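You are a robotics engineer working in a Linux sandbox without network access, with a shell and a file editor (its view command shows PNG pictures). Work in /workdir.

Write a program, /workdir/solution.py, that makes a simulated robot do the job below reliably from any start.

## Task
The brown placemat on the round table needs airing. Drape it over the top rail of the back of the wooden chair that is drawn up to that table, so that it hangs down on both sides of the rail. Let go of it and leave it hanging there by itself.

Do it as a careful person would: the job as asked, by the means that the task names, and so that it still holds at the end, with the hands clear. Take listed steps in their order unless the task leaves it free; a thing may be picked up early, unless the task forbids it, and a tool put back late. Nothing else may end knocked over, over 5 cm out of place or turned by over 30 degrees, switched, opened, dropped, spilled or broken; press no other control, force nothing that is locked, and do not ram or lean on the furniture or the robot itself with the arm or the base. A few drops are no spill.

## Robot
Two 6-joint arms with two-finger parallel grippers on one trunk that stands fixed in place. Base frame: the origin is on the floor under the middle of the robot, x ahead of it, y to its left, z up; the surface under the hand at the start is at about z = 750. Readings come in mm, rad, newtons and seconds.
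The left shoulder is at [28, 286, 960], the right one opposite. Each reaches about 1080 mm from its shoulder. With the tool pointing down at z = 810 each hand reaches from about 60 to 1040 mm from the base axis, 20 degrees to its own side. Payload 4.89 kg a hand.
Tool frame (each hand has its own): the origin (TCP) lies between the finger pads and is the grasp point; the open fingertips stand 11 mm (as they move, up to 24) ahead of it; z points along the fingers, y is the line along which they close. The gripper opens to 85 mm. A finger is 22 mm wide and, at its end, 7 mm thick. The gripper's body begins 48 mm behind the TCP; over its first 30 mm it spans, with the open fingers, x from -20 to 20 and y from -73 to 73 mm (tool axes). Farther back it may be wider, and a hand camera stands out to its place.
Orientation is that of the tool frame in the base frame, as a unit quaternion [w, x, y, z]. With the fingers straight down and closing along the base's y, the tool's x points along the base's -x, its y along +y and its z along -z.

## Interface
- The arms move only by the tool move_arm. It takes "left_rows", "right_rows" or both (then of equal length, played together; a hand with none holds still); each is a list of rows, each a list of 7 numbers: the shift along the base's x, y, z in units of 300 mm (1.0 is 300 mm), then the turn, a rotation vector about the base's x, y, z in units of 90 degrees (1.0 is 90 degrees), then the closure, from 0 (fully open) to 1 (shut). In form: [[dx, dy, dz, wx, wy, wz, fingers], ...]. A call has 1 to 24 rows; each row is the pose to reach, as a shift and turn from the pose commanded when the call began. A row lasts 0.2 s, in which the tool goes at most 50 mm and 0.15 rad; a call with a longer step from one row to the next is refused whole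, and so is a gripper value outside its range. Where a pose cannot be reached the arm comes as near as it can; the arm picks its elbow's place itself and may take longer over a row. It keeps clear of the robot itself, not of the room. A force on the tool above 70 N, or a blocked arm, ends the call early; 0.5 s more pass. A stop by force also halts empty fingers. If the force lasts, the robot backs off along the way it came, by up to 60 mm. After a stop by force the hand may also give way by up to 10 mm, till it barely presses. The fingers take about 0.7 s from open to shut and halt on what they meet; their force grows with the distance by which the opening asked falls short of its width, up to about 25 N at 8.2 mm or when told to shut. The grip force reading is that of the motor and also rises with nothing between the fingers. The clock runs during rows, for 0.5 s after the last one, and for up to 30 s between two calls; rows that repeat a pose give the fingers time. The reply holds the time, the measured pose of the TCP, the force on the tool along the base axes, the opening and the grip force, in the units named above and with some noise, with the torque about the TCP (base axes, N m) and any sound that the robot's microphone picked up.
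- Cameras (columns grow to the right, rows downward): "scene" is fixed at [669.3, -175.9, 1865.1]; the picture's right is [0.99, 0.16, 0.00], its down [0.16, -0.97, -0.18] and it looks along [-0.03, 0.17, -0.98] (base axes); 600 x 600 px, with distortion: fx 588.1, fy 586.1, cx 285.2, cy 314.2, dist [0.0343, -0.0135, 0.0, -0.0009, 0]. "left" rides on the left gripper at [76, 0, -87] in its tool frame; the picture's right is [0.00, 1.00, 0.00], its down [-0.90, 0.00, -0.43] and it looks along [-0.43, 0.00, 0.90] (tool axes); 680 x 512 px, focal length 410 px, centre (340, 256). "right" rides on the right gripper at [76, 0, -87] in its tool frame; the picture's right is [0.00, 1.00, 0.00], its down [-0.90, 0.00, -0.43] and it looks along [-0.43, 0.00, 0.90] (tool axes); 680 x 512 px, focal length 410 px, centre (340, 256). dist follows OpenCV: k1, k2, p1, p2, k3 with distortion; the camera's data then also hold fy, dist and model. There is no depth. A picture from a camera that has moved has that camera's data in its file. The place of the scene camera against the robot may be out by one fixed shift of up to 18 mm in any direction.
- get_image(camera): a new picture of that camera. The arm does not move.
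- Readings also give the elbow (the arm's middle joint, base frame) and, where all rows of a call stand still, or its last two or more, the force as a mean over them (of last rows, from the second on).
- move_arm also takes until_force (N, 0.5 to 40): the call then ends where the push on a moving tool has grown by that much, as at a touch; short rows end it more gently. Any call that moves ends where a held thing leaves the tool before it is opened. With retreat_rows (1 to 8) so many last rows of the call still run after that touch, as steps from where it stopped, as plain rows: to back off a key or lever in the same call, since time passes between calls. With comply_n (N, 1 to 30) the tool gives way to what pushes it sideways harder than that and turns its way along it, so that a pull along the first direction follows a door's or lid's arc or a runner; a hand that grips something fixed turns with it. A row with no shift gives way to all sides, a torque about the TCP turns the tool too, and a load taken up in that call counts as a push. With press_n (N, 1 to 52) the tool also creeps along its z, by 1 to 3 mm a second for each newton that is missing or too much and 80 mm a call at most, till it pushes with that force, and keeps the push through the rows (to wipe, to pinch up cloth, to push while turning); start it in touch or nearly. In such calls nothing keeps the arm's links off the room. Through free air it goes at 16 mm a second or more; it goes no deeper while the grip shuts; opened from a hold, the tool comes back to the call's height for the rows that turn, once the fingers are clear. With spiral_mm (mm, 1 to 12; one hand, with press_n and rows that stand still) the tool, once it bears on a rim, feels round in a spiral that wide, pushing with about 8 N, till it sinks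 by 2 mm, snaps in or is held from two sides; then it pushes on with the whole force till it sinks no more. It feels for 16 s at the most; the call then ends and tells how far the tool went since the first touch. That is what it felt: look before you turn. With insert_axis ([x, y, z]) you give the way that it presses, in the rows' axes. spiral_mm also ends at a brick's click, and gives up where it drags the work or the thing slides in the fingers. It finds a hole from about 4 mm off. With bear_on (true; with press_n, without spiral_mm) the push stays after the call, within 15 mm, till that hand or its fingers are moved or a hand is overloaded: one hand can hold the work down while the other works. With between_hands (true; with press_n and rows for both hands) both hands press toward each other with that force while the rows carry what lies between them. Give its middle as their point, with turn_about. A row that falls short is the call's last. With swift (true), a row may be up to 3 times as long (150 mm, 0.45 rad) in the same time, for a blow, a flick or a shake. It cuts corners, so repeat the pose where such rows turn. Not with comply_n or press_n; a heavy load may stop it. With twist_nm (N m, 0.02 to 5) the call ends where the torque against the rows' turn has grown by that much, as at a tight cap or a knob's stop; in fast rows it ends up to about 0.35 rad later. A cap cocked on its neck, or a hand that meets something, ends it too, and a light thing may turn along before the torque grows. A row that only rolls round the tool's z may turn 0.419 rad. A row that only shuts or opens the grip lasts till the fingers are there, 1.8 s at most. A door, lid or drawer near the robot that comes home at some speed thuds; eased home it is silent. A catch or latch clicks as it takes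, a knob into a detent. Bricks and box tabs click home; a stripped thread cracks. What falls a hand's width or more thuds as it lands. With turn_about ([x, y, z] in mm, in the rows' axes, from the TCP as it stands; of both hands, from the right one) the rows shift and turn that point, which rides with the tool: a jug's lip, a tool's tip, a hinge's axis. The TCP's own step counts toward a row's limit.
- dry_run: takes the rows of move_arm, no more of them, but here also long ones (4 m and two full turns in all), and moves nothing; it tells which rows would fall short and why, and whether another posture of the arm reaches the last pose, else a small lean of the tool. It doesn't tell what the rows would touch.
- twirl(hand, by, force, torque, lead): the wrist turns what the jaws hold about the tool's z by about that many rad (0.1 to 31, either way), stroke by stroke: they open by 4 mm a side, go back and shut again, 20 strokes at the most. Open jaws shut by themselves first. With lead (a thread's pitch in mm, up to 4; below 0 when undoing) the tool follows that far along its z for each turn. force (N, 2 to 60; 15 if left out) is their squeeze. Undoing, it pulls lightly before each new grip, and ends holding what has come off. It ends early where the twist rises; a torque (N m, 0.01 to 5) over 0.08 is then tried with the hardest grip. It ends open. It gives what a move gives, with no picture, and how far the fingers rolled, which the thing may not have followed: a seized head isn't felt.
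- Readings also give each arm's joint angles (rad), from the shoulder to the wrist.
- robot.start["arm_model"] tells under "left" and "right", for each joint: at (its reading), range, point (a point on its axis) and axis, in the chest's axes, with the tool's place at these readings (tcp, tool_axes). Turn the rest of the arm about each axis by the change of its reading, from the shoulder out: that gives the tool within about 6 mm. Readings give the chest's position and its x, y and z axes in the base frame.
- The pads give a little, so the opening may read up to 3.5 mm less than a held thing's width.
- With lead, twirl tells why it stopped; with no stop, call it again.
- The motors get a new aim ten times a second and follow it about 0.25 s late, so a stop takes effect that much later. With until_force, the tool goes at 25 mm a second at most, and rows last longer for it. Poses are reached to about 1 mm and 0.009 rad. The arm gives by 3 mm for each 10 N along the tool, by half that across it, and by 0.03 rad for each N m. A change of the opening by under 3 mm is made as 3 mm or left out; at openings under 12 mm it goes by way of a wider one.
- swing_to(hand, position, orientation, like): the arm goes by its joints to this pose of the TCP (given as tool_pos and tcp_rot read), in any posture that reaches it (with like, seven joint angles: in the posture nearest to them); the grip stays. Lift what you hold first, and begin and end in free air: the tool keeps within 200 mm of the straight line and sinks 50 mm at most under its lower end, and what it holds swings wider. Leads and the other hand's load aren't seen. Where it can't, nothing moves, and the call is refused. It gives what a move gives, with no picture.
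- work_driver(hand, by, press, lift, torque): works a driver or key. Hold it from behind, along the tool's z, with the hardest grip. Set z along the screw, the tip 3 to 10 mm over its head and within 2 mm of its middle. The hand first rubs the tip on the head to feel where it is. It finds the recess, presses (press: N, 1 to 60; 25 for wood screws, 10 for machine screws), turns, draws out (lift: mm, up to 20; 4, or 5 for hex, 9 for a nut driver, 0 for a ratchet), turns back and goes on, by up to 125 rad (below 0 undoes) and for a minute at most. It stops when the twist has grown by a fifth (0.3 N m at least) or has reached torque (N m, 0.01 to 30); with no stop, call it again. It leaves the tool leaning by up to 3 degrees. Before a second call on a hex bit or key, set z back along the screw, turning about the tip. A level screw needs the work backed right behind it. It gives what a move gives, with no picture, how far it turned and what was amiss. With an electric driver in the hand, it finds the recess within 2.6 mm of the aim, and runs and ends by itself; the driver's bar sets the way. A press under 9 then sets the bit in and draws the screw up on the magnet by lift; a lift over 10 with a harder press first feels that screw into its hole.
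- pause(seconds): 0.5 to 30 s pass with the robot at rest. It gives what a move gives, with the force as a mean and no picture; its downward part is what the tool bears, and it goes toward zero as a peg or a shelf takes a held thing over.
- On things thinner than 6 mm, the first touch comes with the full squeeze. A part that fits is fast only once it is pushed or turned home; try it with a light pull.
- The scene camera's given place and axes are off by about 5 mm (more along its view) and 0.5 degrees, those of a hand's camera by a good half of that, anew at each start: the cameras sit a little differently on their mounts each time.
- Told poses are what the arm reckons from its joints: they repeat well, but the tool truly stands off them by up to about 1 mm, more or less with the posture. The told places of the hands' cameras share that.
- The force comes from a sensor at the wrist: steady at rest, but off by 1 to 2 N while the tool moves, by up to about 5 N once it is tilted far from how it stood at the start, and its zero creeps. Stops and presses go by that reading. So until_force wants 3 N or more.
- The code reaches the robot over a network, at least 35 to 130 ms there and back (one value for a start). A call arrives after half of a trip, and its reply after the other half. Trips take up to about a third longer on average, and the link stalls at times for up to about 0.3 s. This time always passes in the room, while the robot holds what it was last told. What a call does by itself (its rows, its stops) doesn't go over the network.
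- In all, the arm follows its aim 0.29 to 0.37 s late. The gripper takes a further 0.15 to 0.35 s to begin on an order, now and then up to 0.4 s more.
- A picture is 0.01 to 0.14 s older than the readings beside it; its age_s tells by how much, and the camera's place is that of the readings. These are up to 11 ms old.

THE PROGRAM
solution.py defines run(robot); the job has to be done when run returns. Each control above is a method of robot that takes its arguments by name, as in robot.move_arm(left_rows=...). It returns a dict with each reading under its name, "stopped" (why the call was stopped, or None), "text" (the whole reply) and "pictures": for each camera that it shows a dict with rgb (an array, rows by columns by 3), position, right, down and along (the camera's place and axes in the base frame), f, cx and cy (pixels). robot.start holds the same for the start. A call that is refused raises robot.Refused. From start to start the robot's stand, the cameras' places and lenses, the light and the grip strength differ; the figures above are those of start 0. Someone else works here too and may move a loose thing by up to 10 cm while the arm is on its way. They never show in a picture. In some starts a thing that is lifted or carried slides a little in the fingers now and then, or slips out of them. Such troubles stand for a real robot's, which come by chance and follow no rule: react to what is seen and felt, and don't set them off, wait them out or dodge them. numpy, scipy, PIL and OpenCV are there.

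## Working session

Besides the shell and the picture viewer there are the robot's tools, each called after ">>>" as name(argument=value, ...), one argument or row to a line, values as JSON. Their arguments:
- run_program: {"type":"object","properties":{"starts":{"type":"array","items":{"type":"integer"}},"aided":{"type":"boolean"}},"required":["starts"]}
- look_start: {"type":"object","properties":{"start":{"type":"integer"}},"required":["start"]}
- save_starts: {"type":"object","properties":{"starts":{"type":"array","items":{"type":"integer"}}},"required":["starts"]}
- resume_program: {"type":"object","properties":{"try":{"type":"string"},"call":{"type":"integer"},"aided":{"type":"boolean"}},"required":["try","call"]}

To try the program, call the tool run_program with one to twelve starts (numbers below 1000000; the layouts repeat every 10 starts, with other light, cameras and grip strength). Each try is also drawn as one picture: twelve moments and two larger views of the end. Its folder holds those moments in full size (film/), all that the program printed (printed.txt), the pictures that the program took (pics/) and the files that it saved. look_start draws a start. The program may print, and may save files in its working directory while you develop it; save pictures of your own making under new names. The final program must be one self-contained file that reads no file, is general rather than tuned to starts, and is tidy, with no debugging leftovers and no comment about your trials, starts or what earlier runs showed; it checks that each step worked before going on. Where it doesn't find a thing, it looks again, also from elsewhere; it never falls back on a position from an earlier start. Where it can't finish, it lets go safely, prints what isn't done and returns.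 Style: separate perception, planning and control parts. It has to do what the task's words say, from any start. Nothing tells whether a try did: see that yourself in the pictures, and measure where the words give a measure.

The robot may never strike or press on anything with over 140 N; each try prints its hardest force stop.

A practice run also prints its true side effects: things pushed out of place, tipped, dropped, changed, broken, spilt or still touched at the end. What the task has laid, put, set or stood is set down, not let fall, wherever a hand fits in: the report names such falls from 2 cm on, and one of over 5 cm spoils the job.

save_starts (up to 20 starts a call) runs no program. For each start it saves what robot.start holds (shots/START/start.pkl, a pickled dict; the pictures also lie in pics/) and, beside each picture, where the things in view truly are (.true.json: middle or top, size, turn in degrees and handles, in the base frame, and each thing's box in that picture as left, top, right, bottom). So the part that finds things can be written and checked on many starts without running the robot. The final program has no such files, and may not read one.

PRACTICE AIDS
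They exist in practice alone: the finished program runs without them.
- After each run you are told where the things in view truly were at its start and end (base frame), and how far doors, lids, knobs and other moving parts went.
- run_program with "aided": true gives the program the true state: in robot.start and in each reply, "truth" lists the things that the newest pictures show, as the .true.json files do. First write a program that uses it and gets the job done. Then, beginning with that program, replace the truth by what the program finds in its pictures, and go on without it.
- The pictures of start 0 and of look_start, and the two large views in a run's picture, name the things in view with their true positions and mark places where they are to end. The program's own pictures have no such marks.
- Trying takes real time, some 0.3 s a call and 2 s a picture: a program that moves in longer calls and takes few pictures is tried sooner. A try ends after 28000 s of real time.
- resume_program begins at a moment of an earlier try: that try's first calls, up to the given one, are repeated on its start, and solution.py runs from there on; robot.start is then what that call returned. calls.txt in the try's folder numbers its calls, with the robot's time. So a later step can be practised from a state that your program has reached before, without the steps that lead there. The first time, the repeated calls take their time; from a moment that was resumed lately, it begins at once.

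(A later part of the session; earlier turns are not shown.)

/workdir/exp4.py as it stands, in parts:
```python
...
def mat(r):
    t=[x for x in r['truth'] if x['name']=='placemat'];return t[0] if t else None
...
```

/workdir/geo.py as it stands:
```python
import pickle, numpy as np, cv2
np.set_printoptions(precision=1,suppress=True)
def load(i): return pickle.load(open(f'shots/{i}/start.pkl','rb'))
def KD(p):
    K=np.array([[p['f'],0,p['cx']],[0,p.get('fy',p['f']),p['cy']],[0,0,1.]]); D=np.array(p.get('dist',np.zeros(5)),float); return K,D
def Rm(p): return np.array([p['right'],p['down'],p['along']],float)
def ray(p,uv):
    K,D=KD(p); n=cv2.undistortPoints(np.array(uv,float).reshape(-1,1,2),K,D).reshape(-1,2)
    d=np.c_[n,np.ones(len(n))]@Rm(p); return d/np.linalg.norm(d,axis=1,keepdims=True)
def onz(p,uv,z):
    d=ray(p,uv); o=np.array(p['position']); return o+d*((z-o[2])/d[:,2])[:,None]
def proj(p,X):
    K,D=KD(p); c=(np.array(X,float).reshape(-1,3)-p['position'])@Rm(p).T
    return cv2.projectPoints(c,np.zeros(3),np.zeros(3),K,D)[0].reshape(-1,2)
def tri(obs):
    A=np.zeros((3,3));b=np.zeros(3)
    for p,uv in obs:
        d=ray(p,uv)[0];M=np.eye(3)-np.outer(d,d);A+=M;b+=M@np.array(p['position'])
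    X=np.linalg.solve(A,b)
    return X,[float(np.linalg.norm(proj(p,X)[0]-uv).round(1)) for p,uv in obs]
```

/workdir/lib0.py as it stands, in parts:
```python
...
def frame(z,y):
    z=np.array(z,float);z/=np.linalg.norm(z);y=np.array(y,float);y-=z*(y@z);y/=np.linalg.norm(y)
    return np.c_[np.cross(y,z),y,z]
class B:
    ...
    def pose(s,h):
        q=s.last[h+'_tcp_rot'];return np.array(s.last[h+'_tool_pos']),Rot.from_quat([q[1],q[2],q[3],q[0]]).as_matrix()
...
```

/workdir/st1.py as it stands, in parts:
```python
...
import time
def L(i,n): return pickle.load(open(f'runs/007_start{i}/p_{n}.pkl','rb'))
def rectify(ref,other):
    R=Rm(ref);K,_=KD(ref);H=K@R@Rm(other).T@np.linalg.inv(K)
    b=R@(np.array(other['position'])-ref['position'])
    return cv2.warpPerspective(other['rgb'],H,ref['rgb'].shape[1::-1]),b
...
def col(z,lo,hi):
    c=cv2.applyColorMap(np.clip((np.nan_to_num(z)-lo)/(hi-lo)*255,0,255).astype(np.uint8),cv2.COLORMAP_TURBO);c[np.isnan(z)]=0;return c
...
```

View /workdir/viz/a.jpg

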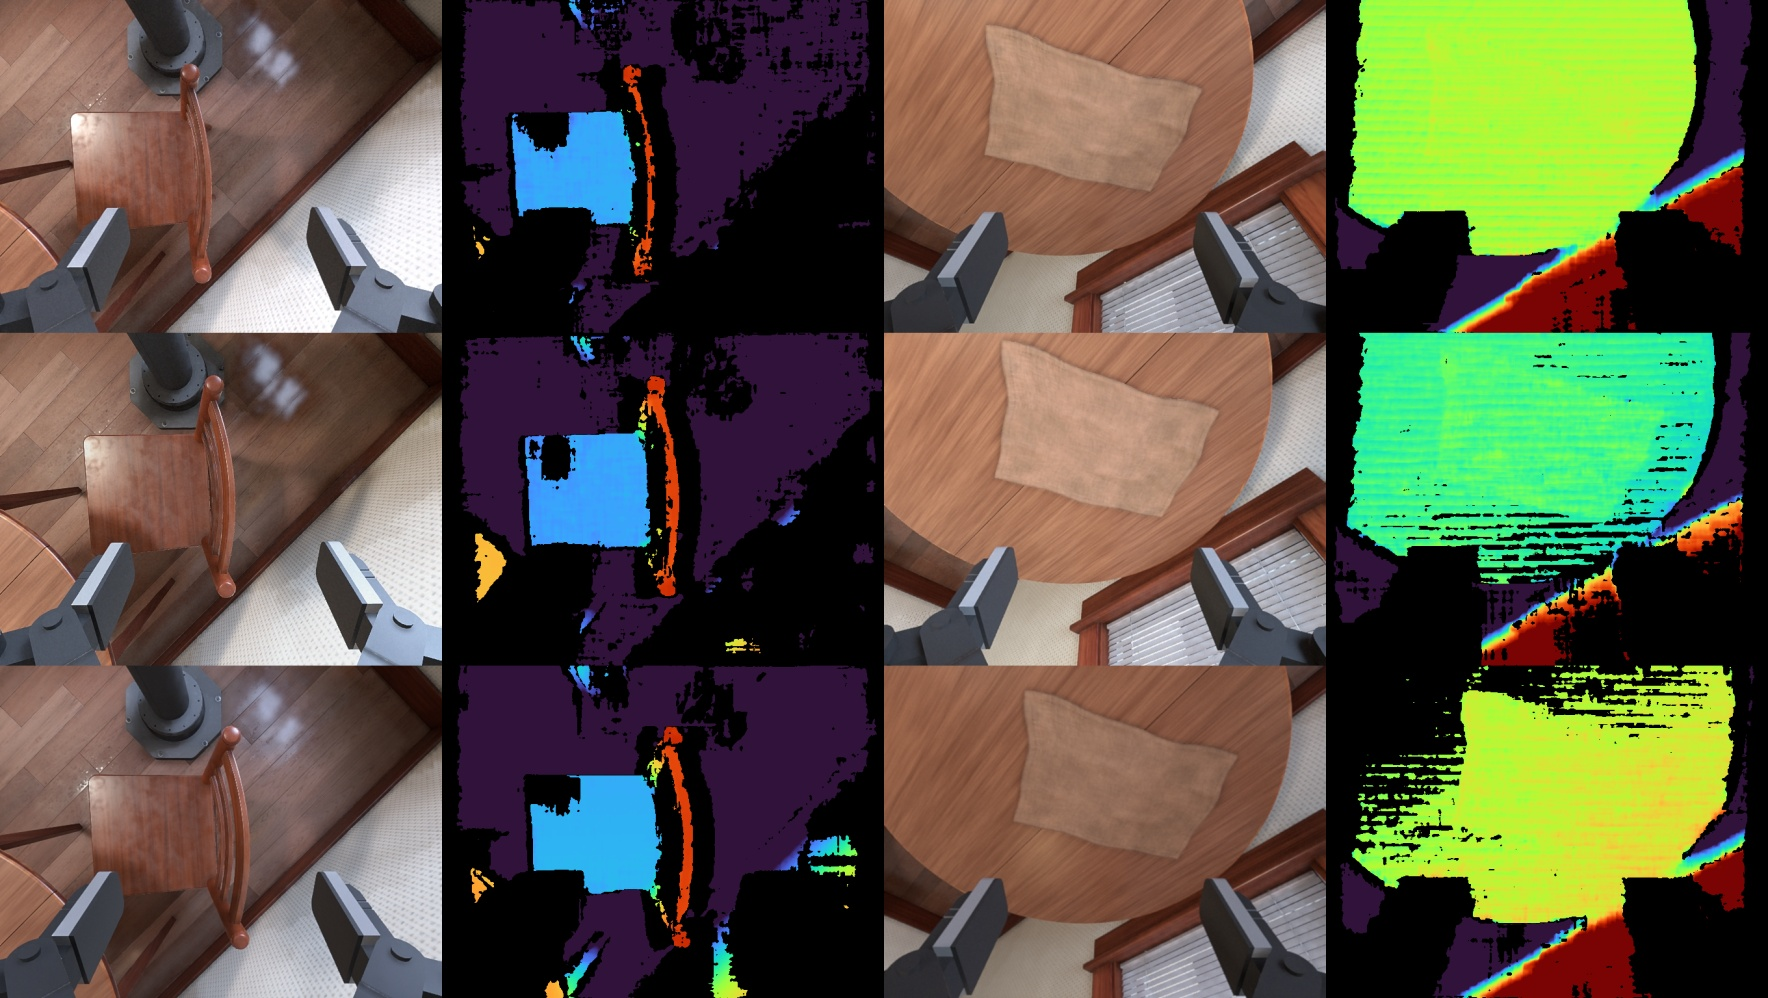

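```bash
cd /workdir; cat > st2.py <<'E'
from st1 import *
rows=[]
for i in range(1,11):
  out=[]
  for nm in ('m1','h0'):
    p=L(i,nm);C=np.array(p['truth'][0]['own_corners']);
    im=cv2.GaussianBlur(p['rgb'].astype(np.float32),(0,0),1.5)+2
    l=np.log(im);a=l[...,1]-l[...,0];b=l[...,2]-l[...,1]
    h=(im[...,1]-im[...,2])/np.maximum(im[...,0]-im[...,2],8)
    if nm=='m1':
      cen=C.mean(0)
      def poly(s):
        m=np.zeros((512,680),np.uint8);cv2.fillPoly(m,[proj(p,cen+(C-cen)*s).astype(np.int32)],1);return m>0
      mi=poly(.8);mo=poly(1.4)&~poly(1.1);mo[260:]=0
      f=lambda x,m:np.percentile(x[m],[2,50,98]).round(2)
      np.set_printoptions(precision=2)
      print(i,'h',f(h,mi),f(h,mo),'a',f(a,mi),f(a,mo),'b',f(b,mi),f(b,mo),np.median(p['rgb'][mi],0),np.median(p['rgb'][470:,:60].reshape(-1,3),0))
    out+=[p['rgb'][...,::-1],col(h,.1,.6)]
  if i in(1,2,5,6,8):rows.append(np.hstack(out))
cv2.imwrite('viz/a.jpg',cv2.resize(np.vstack(rows),None,fx=.55,fy=.55,interpolation=cv2.INTER_AREA))
E
python3 st2.py
```

```text
1 h [0.36 0.38 0.4 ] [0.29 0.34 0.36] a [-0.26 -0.24 -0.23] [-0.41 -0.38 -0.32] b [-0.21 -0.19 -0.17] [-0.29 -0.25 -0.22] [177. 138. 115.] [48. 48. 52.]
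2 h [0.37 0.39 0.41] [0.32 0.34 0.37] a [-0.32 -0.29 -0.27] [-0.46 -0.42 -0.37] b [-0.27 -0.25 -0.22] [-0.36 -0.32 -0.27] [136. 102.  79.] [37. 36. 39.]
3 h [0.32 0.33 0.34] [0.26 0.29 0.31] a [-0.3  -0.29 -0.28] [-0.43 -0.41 -0.36] b [-0.19 -0.18 -0.17] [-0.26 -0.23 -0.18] [160. 119. 100.] [39. 37. 40.]
4 h [0.37 0.38 0.39] [0.3  0.32 0.34] a [-0.26 -0.24 -0.23] [-0.41 -0.38 -0.35] b [-0.2  -0.18 -0.17] [-0.28 -0.25 -0.21] [173. 135. 112.] [41. 41. 46.]
5 h [0.35 0.37 0.39] [0.31 0.34 0.36] a [-0.24 -0.23 -0.23] [-0.39 -0.36 -0.31] b [-0.19 -0.17 -0.15] [-0.27 -0.25 -0.22] [194. 153. 129.] [51. 55. 63.]
6 h [0.38 0.39 0.4 ] [0.3  0.33 0.35] a [-0.28 -0.26 -0.24] [-0.43 -0.39 -0.33] b [-0.23 -0.21 -0.19] [-0.29 -0.27 -0.21] [208. 161. 130.] [55. 54. 58.]
7 h [0.35 0.36 0.38] [0.29 0.32 0.34] a [-0.33 -0.32 -0.31] [-0.48 -0.44 -0.39] b [-0.26 -0.24 -0.23] [-0.33 -0.3  -0.26] [196. 142. 111.] [44. 40. 41.]
8 h [0.38 0.4  0.42] [0.32 0.34 0.36] a [-0.33 -0.3  -0.27] [-0.49 -0.43 -0.38] b [-0.3  -0.27 -0.24] [-0.4  -0.33 -0.27] [149. 110.  83.] [38. 36. 38.]
9 h [0.33 0.35 0.36] [0.28 0.31 0.33] a [-0.31 -0.29 -0.27] [-0.45 -0.42 -0.37] b [-0.21 -0.2  -0.18] [-0.3  -0.26 -0.23] [146. 108.  89.] [45. 44. 47.]
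10 h [0.36 0.37 0.38] [0.3  0.32 0.34] a [-0.3  -0.27 -0.26] [-0.44 -0.41 -0.37] b [-0.23 -0.21 -0.19] [-0.3  -0.27 -0.23] [167. 127. 103.] [37. 36. 38.]
```

View /workdir/viz/a.jpg

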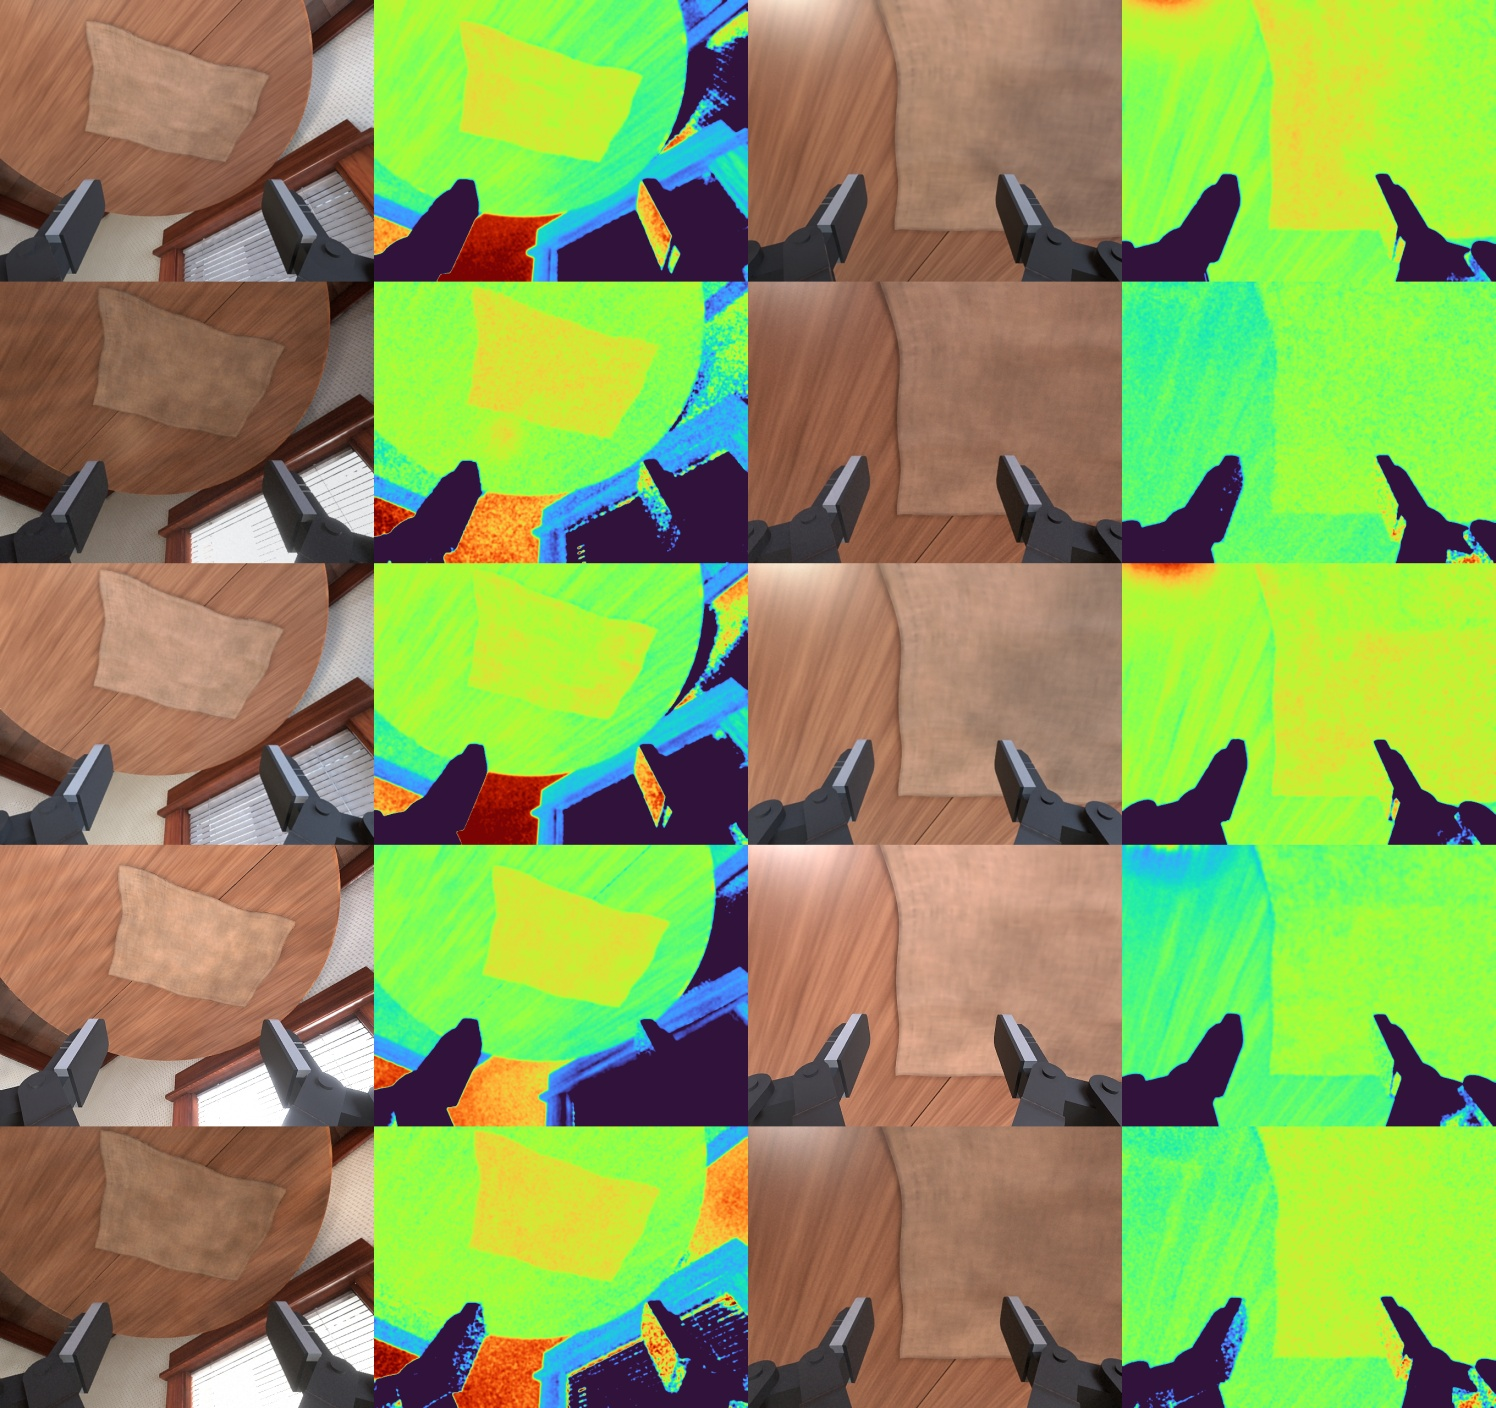

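```bash
mkdir -p /workdir/src && cd /workdir && cat > src/a_head.py <<'E'
"""Drape the placemat over the top rail of the chair's back.

One hand pinches the middle of a short edge of the mat, lifts it, lets the free
half down behind the rail and lays the held half down on the seat's side. The
other hand's camera measures the chair and checks the steps. Depth comes from
three pictures taken side by side. Lengths are in mm, in the base frame.
"""
from dataclasses import dataclass

import cv2
import numpy as np
from scipy.spatial.transform import Rotation

UP = np.array([0.0, 0.0, 1.0])
AHEAD = np.array([1.0, 0.0, 0.0])
TABLE_HEIGHT = 750.0        # nominal; the true height is measured
JAW_SPAN = 85.0
TIP_AHEAD = 24.0            # shut fingertips ahead of the TCP


class GiveUp(Exception):
    """The job cannot be carried on."""


# =============================================================================
# Geometry
# =============================================================================

def unit(vector):
    vector = np.asarray(vector, float)
    return vector / np.linalg.norm(vector)


def flat(vector):
    return np.array([vector[0], vector[1], 0.0])


def turn(rotation_vector):
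    return cv2.Rodrigues(np.asarray(rotation_vector, float))[0]


def turn_between(first, second):
    return Rotation.from_matrix(second @ first.T).as_rotvec()


def axes_from(z, y):
    """Axes (as columns) with the given z, and with y as near to the given as can be."""
    z = unit(z)
    y = unit(y - z * (y @ z))
    return np.column_stack([np.cross(y, z), y, z])


@dataclass
class Pose:
    point: np.ndarray
    axes: np.ndarray

    def shifted(self, shift):
        return Pose(self.point + shift, self.axes)

    def toward(self, other, share):
        return Pose(self.point + share * (other.point - self.point),
                    turn(share * turn_between(self.axes, other.axes)) @ self.axes)

    def gap(self, other):
        """Distance and angle to another pose."""
        return (np.linalg.norm(other.point - self.point),
                np.linalg.norm(turn_between(self.axes, other.axes)))


E
cat > src/b_perc.py <<'E'
# =============================================================================
# Perception
# =============================================================================

MAP_CELL = 2.0              # side of a cell in top-down maps
GREY_TONE = -0.13           # tones above this are not brown: fingers, walls, glare
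WOOD_TONE = -0.52           # tones below this are the reddish wood of the chair


class View:
    """A hand camera's picture with its pose."""

    def __init__(self, picture):
        self.rgb = np.ascontiguousarray(picture["rgb"], np.uint8)
        self.position = np.asarray(picture["position"], float)
        self.axes = Rotation.from_matrix(np.column_stack(
            [picture["right"], picture["down"], picture["along"]])).as_matrix()
        self.lens = np.array([[picture["f"], 0, picture["cx"]],
                              [0, picture.get("fy", picture["f"]), picture["cy"]],
                              [0, 0, 1.0]])
        smooth = cv2.GaussianBlur(self.rgb.astype(np.float32), (0, 0), 1.2) + 2
        # Green over red hardly changes with shade, and is higher on cloth than on wood.
        self.tone = np.log(smooth[..., 1] / smooth[..., 0])

    def sample(self, layer, points):
        """A layer's values where a 2-D array of points shows; NaN outside the picture."""
        local = (points - self.position) @ self.axes @ self.lens.T
        pixels = (local[..., :2] / np.maximum(local[..., 2:], 1.0)).astype(np.float32)
        return cv2.remap(layer.astype(np.float32), pixels, None, cv2.INTER_LINEAR,
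                         borderMode=cv2.BORDER_CONSTANT, borderValue=np.nan)


@dataclass
class Scan:
    """A picture with a point in space for each pixel (NaN where none was found)."""
    view: View
    points: np.ndarray


@dataclass
class Mat:
    outline: np.ndarray     # closed line round the cloth
    centre: np.ndarray
    along: np.ndarray       # direction of the long sides
    length: float
    width: float
    whole: bool             # no part is out of view
    spread: bool            # lies flat and open

    @property
    def across(self):
        return np.cross(self.along, UP)

    def edge(self, outward):
        """Where the line from the centre in this direction leaves the cloth."""
        offsets = self.outline - self.centre
        on_line = np.abs(offsets @ np.cross(outward, UP)) < 12
        reach = offsets[on_line] @ outward
        return self.centre + outward * np.median(reach[reach > reach.max() - 15])


@dataclass
class Rail:
    top: np.ndarray         # middle of the rail's upper edge
    behind: np.ndarray      # level direction away from the seat
    length: float           # over the posts
    bow: float              # how far the ends lie nearer to the seat than the middle
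    post_top: float
    seat: np.ndarray        # middle of the seat

    @property
    def along(self):
        return np.cross(self.behind, UP)

    def local(self, points):
        """Points as (along the rail, behind its curve, above its top)."""
        offsets = points - self.top
        along = offsets @ self.along
        behind = offsets @ self.behind + self.bow * (2 * along / self.length) ** 2
        return along, behind, offsets[..., 2]


def disc(diameter):
    return cv2.getStructuringElement(cv2.MORPH_ELLIPSE, (diameter, diameter))


def outlines(mask):
    return cv2.findContours(mask.astype(np.uint8), cv2.RETR_EXTERNAL, cv2.CHAIN_APPROX_NONE)[0]


def filled(outline, shape):
    return cv2.drawContours(np.zeros(shape, np.uint8), [outline], -1, 1, cv2.FILLED)


def inverse_depth(view, other, disparities=112):
    """Stereo match against a picture taken a step to the left or right."""
    to_view = view.lens @ view.axes.T @ other.axes @ np.linalg.inv(other.lens)
    pair = [view.rgb, cv2.warpPerspective(other.rgb, to_view, view.tone.shape[::-1])]
    step = (other.position - view.position) @ view.axes[:, 0]
    order = 1 if step > 0 else -1
    pair = [cv2.copyMakeBorder(cv2.GaussianBlur(rgb, (0, 0), 0.8)[:, ::order].copy(),
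                               0, 0, disparities, 0, cv2.BORDER_CONSTANT) for rgb in pair]
    matcher = cv2.StereoSGBM_create(0, disparities, 5, P1=600, P2=3600, disp12MaxDiff=1,
                                    uniquenessRatio=8, speckleWindowSize=60, speckleRange=1,
                                    mode=cv2.STEREO_SGBM_MODE_HH4)
    disparity = matcher.compute(*pair)[:, disparities:][:, ::order] / 16.0
    return np.where(disparity > 6, disparity, np.nan) / (view.lens[0, 0] * abs(step))


def make_scan(before, view, after):
    """Points on which the two outer pictures agree."""
    first, second = inverse_depth(view, before), inverse_depth(view, after)
    pixel = 2 / (view.lens[0, 0] * np.linalg.norm(after.position - before.position))
    depth = np.where(np.abs(first - second) < 2.5 * pixel, 2 / (first + second), np.nan)
    rows, columns = np.indices(depth.shape)
    rays = np.dstack([columns, rows, np.ones_like(rows)]) @ np.linalg.inv(view.lens).T
    return Scan(view, view.position + (rays * depth[..., None]) @ view.axes.T)


def find_level(scan, near):
    """Height of the large level surface that lies at about the given height."""
    heights = scan.points[..., 2]
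    heights = heights[np.abs(heights - near) < 50]
    if heights.size < 5000:
        return None
    counts, edges = np.histogram(heights, np.arange(near - 50, near + 51, 4))
    return float(np.median(heights[np.abs(heights - edges[counts.argmax()] - 2) < 10]))


def find_mat(scan, level):
    """The patch on a level surface that is paler than the wood and sharply bounded."""
    heights = scan.points[..., 2] - level
    on_top = ((heights > -20) & (heights < 120) & (scan.view.tone < GREY_TONE)).astype(np.uint8)
    on_top = cv2.morphologyEx(on_top, cv2.MORPH_CLOSE, disc(15))
    if not on_top.any():
        return None
    surface = filled(max(outlines(on_top), key=cv2.contourArea), on_top.shape) > 0
    known = scan.points[surface & (np.abs(heights) < 20)]
    if len(known) < 2000:
        return None
    low, high = np.percentile(known, [0.1, 99.9], axis=0)
    x, y = np.meshgrid(*(np.arange(low[k] - 30, high[k] + 30, MAP_CELL) for k in (0, 1)))
    grid = np.dstack([x, y, np.full_like(x, level)])
    tone = np.nan_to_num(scan.view.sample(scan.view.tone, grid))
    seen = (scan.view.sample(surface, grid) > 0.5) & (tone < GREY_TONE)
    inner = cv2.erode(seen.astype(np.uint8), disc(7)) > 0
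    slope = np.hypot(*np.gradient(cv2.GaussianBlur(tone, (0, 0), 1.0))) * inner

    best, best_score = None, 0.0
    for threshold in np.arange(WOOD_TONE, GREY_TONE, 0.01):
        patches = cv2.morphologyEx((seen & (tone > threshold)).astype(np.uint8),
                                   cv2.MORPH_OPEN, disc(7))
        for outline in outlines(patches):
            area = cv2.contourArea(outline) * MAP_CELL ** 2
            if not 120 ** 2 < area < 550 ** 2:
                continue
            sharpness = np.minimum(slope[outline[:, 0, 1], outline[:, 0, 0]], 0.03).mean()
            if sharpness > 0.008 and sharpness * area ** 0.2 > best_score:
                best, best_score = outline, sharpness * area ** 0.2
    if best is None:
        return None

    columns, rows = best[:, 0].T
    outline = grid[rows, columns]
    corners = cv2.boxPoints(cv2.minAreaRect(outline[:, :2].astype(np.float32))).astype(float)
    short, long = sorted(np.diff(corners[:3], axis=0), key=np.linalg.norm)
    length, width = np.linalg.norm(long), np.linalg.norm(short)
    relief = scan.view.sample(heights, grid)[filled(best, tone.shape) > 0]
    squareness = cv2.contourArea(best) * MAP_CELL ** 2 / (length * width)
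    return Mat(outline, np.append(corners.mean(axis=0), level), unit(flat(long)), length, width,
               whole=(~inner[rows, columns]).mean() < 0.02,
               spread=squareness > 0.8 and (relief > 25).mean() < 0.03)


def lies_in_place(view, mat, margin=12.0):
    """Whether the picture shows the mat's edge along its outline, on all sides in view."""
    points = mat.outline[::4]
    tangents = np.roll(points, -3, axis=0) - np.roll(points, 3, axis=0)
    normals = np.cross(tangents, UP)
    normals *= np.sign(np.sum(normals * (points - mat.centre)))
    normals *= margin / np.maximum(np.linalg.norm(normals, axis=1, keepdims=True), 1e-6)
    inside, outside = view.sample(view.tone, np.array([points - normals, points + normals]))
    visible = (inside < GREY_TONE) & (outside < GREY_TONE)
    return visible.mean() > 0.4 and (inside - outside > 0.04)[visible].mean() > 0.75


def fit_rail(points, lower_points):
    """A rail through a cluster of points, if it is thin and level and has a seat below."""
    middle = flat(points.mean(axis=0))
    along = flat(np.linalg.eigh(np.cov(points[:, :2].T))[1][:, 1])
    behind = np.cross(UP, along)
    offsets = lower_points - middle
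    seat = lower_points[(np.abs(offsets @ along) < 220) & (np.abs(offsets @ behind) < 480)]
    if len(seat) < 1500:
        return None
    seat = seat[np.abs(seat[:, 2] - np.median(seat[:, 2])) < 25]
    if len(seat) < 1500:
        return None
    if (np.median(seat, axis=0) - middle) @ behind > 0:
        along, behind = -along, -behind

    s, n, z = (points - middle) @ along, (points - middle) @ behind, points[:, 2]
    first, last = np.percentile(s, [0.3, 99.7])
    centre, length = (first + last) / 2, last - first
    if not 200 < length < 600:
        return None
    between_posts = np.abs(s - centre) < 0.38 * length
    if between_posts.sum() < 200:
        return None
    top = np.percentile(z[between_posts], 70)
    ridge = between_posts & (np.abs(z - top) < 15)
    curve = np.polyfit(s[ridge] - centre, n[ridge], 2)
    if ridge.sum() < 0.4 * between_posts.sum() or np.std(n[ridge] - np.polyval(curve, s[ridge] - centre)) > 14:
        return None
    seat_low, seat_high = np.percentile(seat, [2, 98], axis=0)
    return Rail(top=middle + centre * along + curve[2] * behind + top * UP,
                behind=unit(behind - curve[1] * along), length=length,
                bow=-curve[0] * (length / 2) ** 2, post_top=np.percentile(z, 99.5),
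                seat=(seat_low + seat_high) / 2)


def find_rail(scan):
    """The top rail of a chair's back, seen from above."""
    heights = scan.points[..., 2]
    brown = scan.view.tone < GREY_TONE
    lower_points = scan.points[brown & (heights > 350) & (heights < 560)]
    points = scan.points[brown & (heights > TABLE_HEIGHT + 40) & (heights < 1100)]
    if len(points) < 300:
        return None
    cells = ((points[:, :2] - points[:, :2].min(axis=0)) / 10).astype(int)
    counts = np.zeros(cells.max(axis=0) + 1, int)
    np.add.at(counts, tuple(cells.T), 1)
    _, labels = cv2.connectedComponents(cv2.dilate((counts > 5).astype(np.uint8), disc(5)))
    labels = labels[tuple(cells.T)] * (counts[tuple(cells.T)] > 5)
    sizes = np.bincount(labels)
    for label in np.argsort(-sizes):
        if label and sizes[label] > 300:
            rail = fit_rail(points[labels == label], lower_points)
            if rail:
                return rail
    return None


E
cat > t_perc.py <<'E'
import pickle,glob,sys,time
exec(open('src/a_head.py').read()+open('src/b_perc.py').read())
np.set_printoptions(precision=1,suppress=True,linewidth=200)
def L(i,n): return pickle.load(open(f'runs/007_start{i}/p_{n}.pkl','rb'))
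for i in range(1,11):
    t=time.time()
    P=[L(i,f'm{k}') for k in range(3)];T=P[1]['truth'][0];C=np.array(T['own_corners']);off=np.array(T['centre'])-[1011,-373,752]
    sc=make_scan(*map(View,P));lv=find_level(sc,750);m=find_mat(sc,lv)
    u=unit(flat((C[2]+C[3]-C[0]-C[1])));a=m.along*np.sign(m.along@u)
    print(i,round(lv),m.centre-C.mean(0),round(np.degrees(np.cross(u,a)[2]),1),round(m.length),round(m.width),m.whole,m.spread,'edge',m.edge(-a)-(C[0]+C[1])/2,lies_in_place(View(L(i,'h0')),m),lies_in_place(View(P[0]),m),end=' | ')
    r=find_rail(make_scan(*[View(L(i,f'c{k}')) for k in range(3)]))
    print(r.top-off,round(np.degrees(np.arctan2(-r.behind[0],r.behind[1])),1),round(r.length),round(r.bow),round(r.post_top),r.seat-off,round(time.time()-t,1))
E
python3 t_perc.py
```

```text
1 751 [ 4.1  4.5 -2.7] -0.4 486 338 True True edge [ 4.8 12.6 -2.7] False True | [551.8 268.8 845.3] 2.9 374 33 873 [555.4  -7.5 443. ] 0.7
2 756 [10.5  2.4  2. ] -0.6 481 338 True True edge [10.8 11.   2. ] False True | [548.4 269.8 850.9] 2.9 367 33 876 [557.   -0.8 446.6] 0.6
3 742 [ 11.1   6.7 -12.1] -0.6 491 342 True True edge [ 10.   11.9 -12.1] False True | [553.2 267.7 851.6] 2.7 371 35 878 [566.3   9.3 449.2] 0.6
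4 747 [ 71.  -12.2  -7.2] 0.6 480 468 True False edge [ 74.2 -10.5  -7.2] False True | [551.  270.2 855.3] 2.7 366 34 881 [555.5 -11.  448.4] 0.7
5 739 [ 20.3   2.4 -15.2] -1.0 491 343 True True edge [ 17.7   7.3 -15.2] False True | [550.4 269.5 847.6] 3.3 369 26 873 [559.2  -1.6 436.7] 0.6
6 749 [ 6.1  1.6 -5.2] -1.1 488 337 True True edge [ 4.9 12.4 -5.2] False True | [548.5 266.5 852.4] 2.7 366 34 883 [564.3  -0.7 447.2] 0.6
7 752 [ 5.7  2.9 -2.3] -0.6 481 335 True True edge [ 6.2 12.5 -2.3] False True | [550.8 263.1 844.9] 2.6 368 23 872 [555.7 -12.2 446.3] 0.6
8 747 [ 6.9 -0.6 -7.2] -0.5 488 340 True True edge [ 7.6  7.8 -7.2] False True | [545.9 269.2 850.3] 3.5 367 34 879 [555.4 234.2 442. ] 0.6
9 754 [7.  5.5 0.4] -0.7 485 338 True True edge [ 6.5 13.3  0.4] False True | [547.8 263.8 852.4] 3.0 368 33 879 [559.4  -3.1 453.8] 0.6
10 755 [0.8 3.1 1.2] -0.9 477 331 True True edge [ 0.6 14.6  1.2] False True | [547.9 268.8 844.2] 3.2 366 32 872 [560.3   6.5 444.7] 0.6
```

```bash
cd /workdir; cat > t_p2.py <<'E'
import pickle,glob,sys,time
exec(open('src/a_head.py').read()+open('src/b_perc.py').read())
from st1 import col
from geo import proj
def L(i,n): return pickle.load(open(f'runs/007_start{i}/p_{n}.pkl','rb'))
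rows=[]
for i in (4,7):
    P=[L(i,f'm{k}') for k in range(3)];C=np.array(P[1]['truth'][0]['own_corners'])
    print([ (p['age_s'],p['position'].round(1),p['along'].round(4)) for p in P])
    sc=make_scan(*map(View,P));lv=find_level(sc,750);m=find_mat(sc,lv)
    im=P[1]['rgb'][...,::-1].copy()
    cv2.polylines(im,[proj(P[1],m.outline).astype(np.int32)],True,(0,255,0),1)
    for c in proj(P[1],C):cv2.circle(im,tuple(c.round().astype(int)),2,(255,0,0),-1)
    rows.append(np.hstack([im,col(sc.view.tone,-.55,-.1)]))
cv2.imwrite('viz/a.jpg',np.vstack(rows))
E
python3 t_p2.py
```

```text
[(0.017, array([ 699.7, -339.8, 1330.8]), array([ 0.6,  0. , -0.8])), (0.018, array([ 700.3, -399.5, 1331.1]), array([ 0.6, -0. , -0.8])), (0.029, array([ 700.1, -459.7, 1331.2]), array([ 0.6,  0. , -0.8]))]
[(0.034, array([ 699.3, -339.1, 1330.6]), array([ 0.6, -0. , -0.8])), (0.045, array([ 699.1, -400.5, 1330.9]), array([ 0.6,  0. , -0.8])), (0.033, array([ 699.6, -459.7, 1330.7]), array([ 0.6, -0. , -0.8]))]
```

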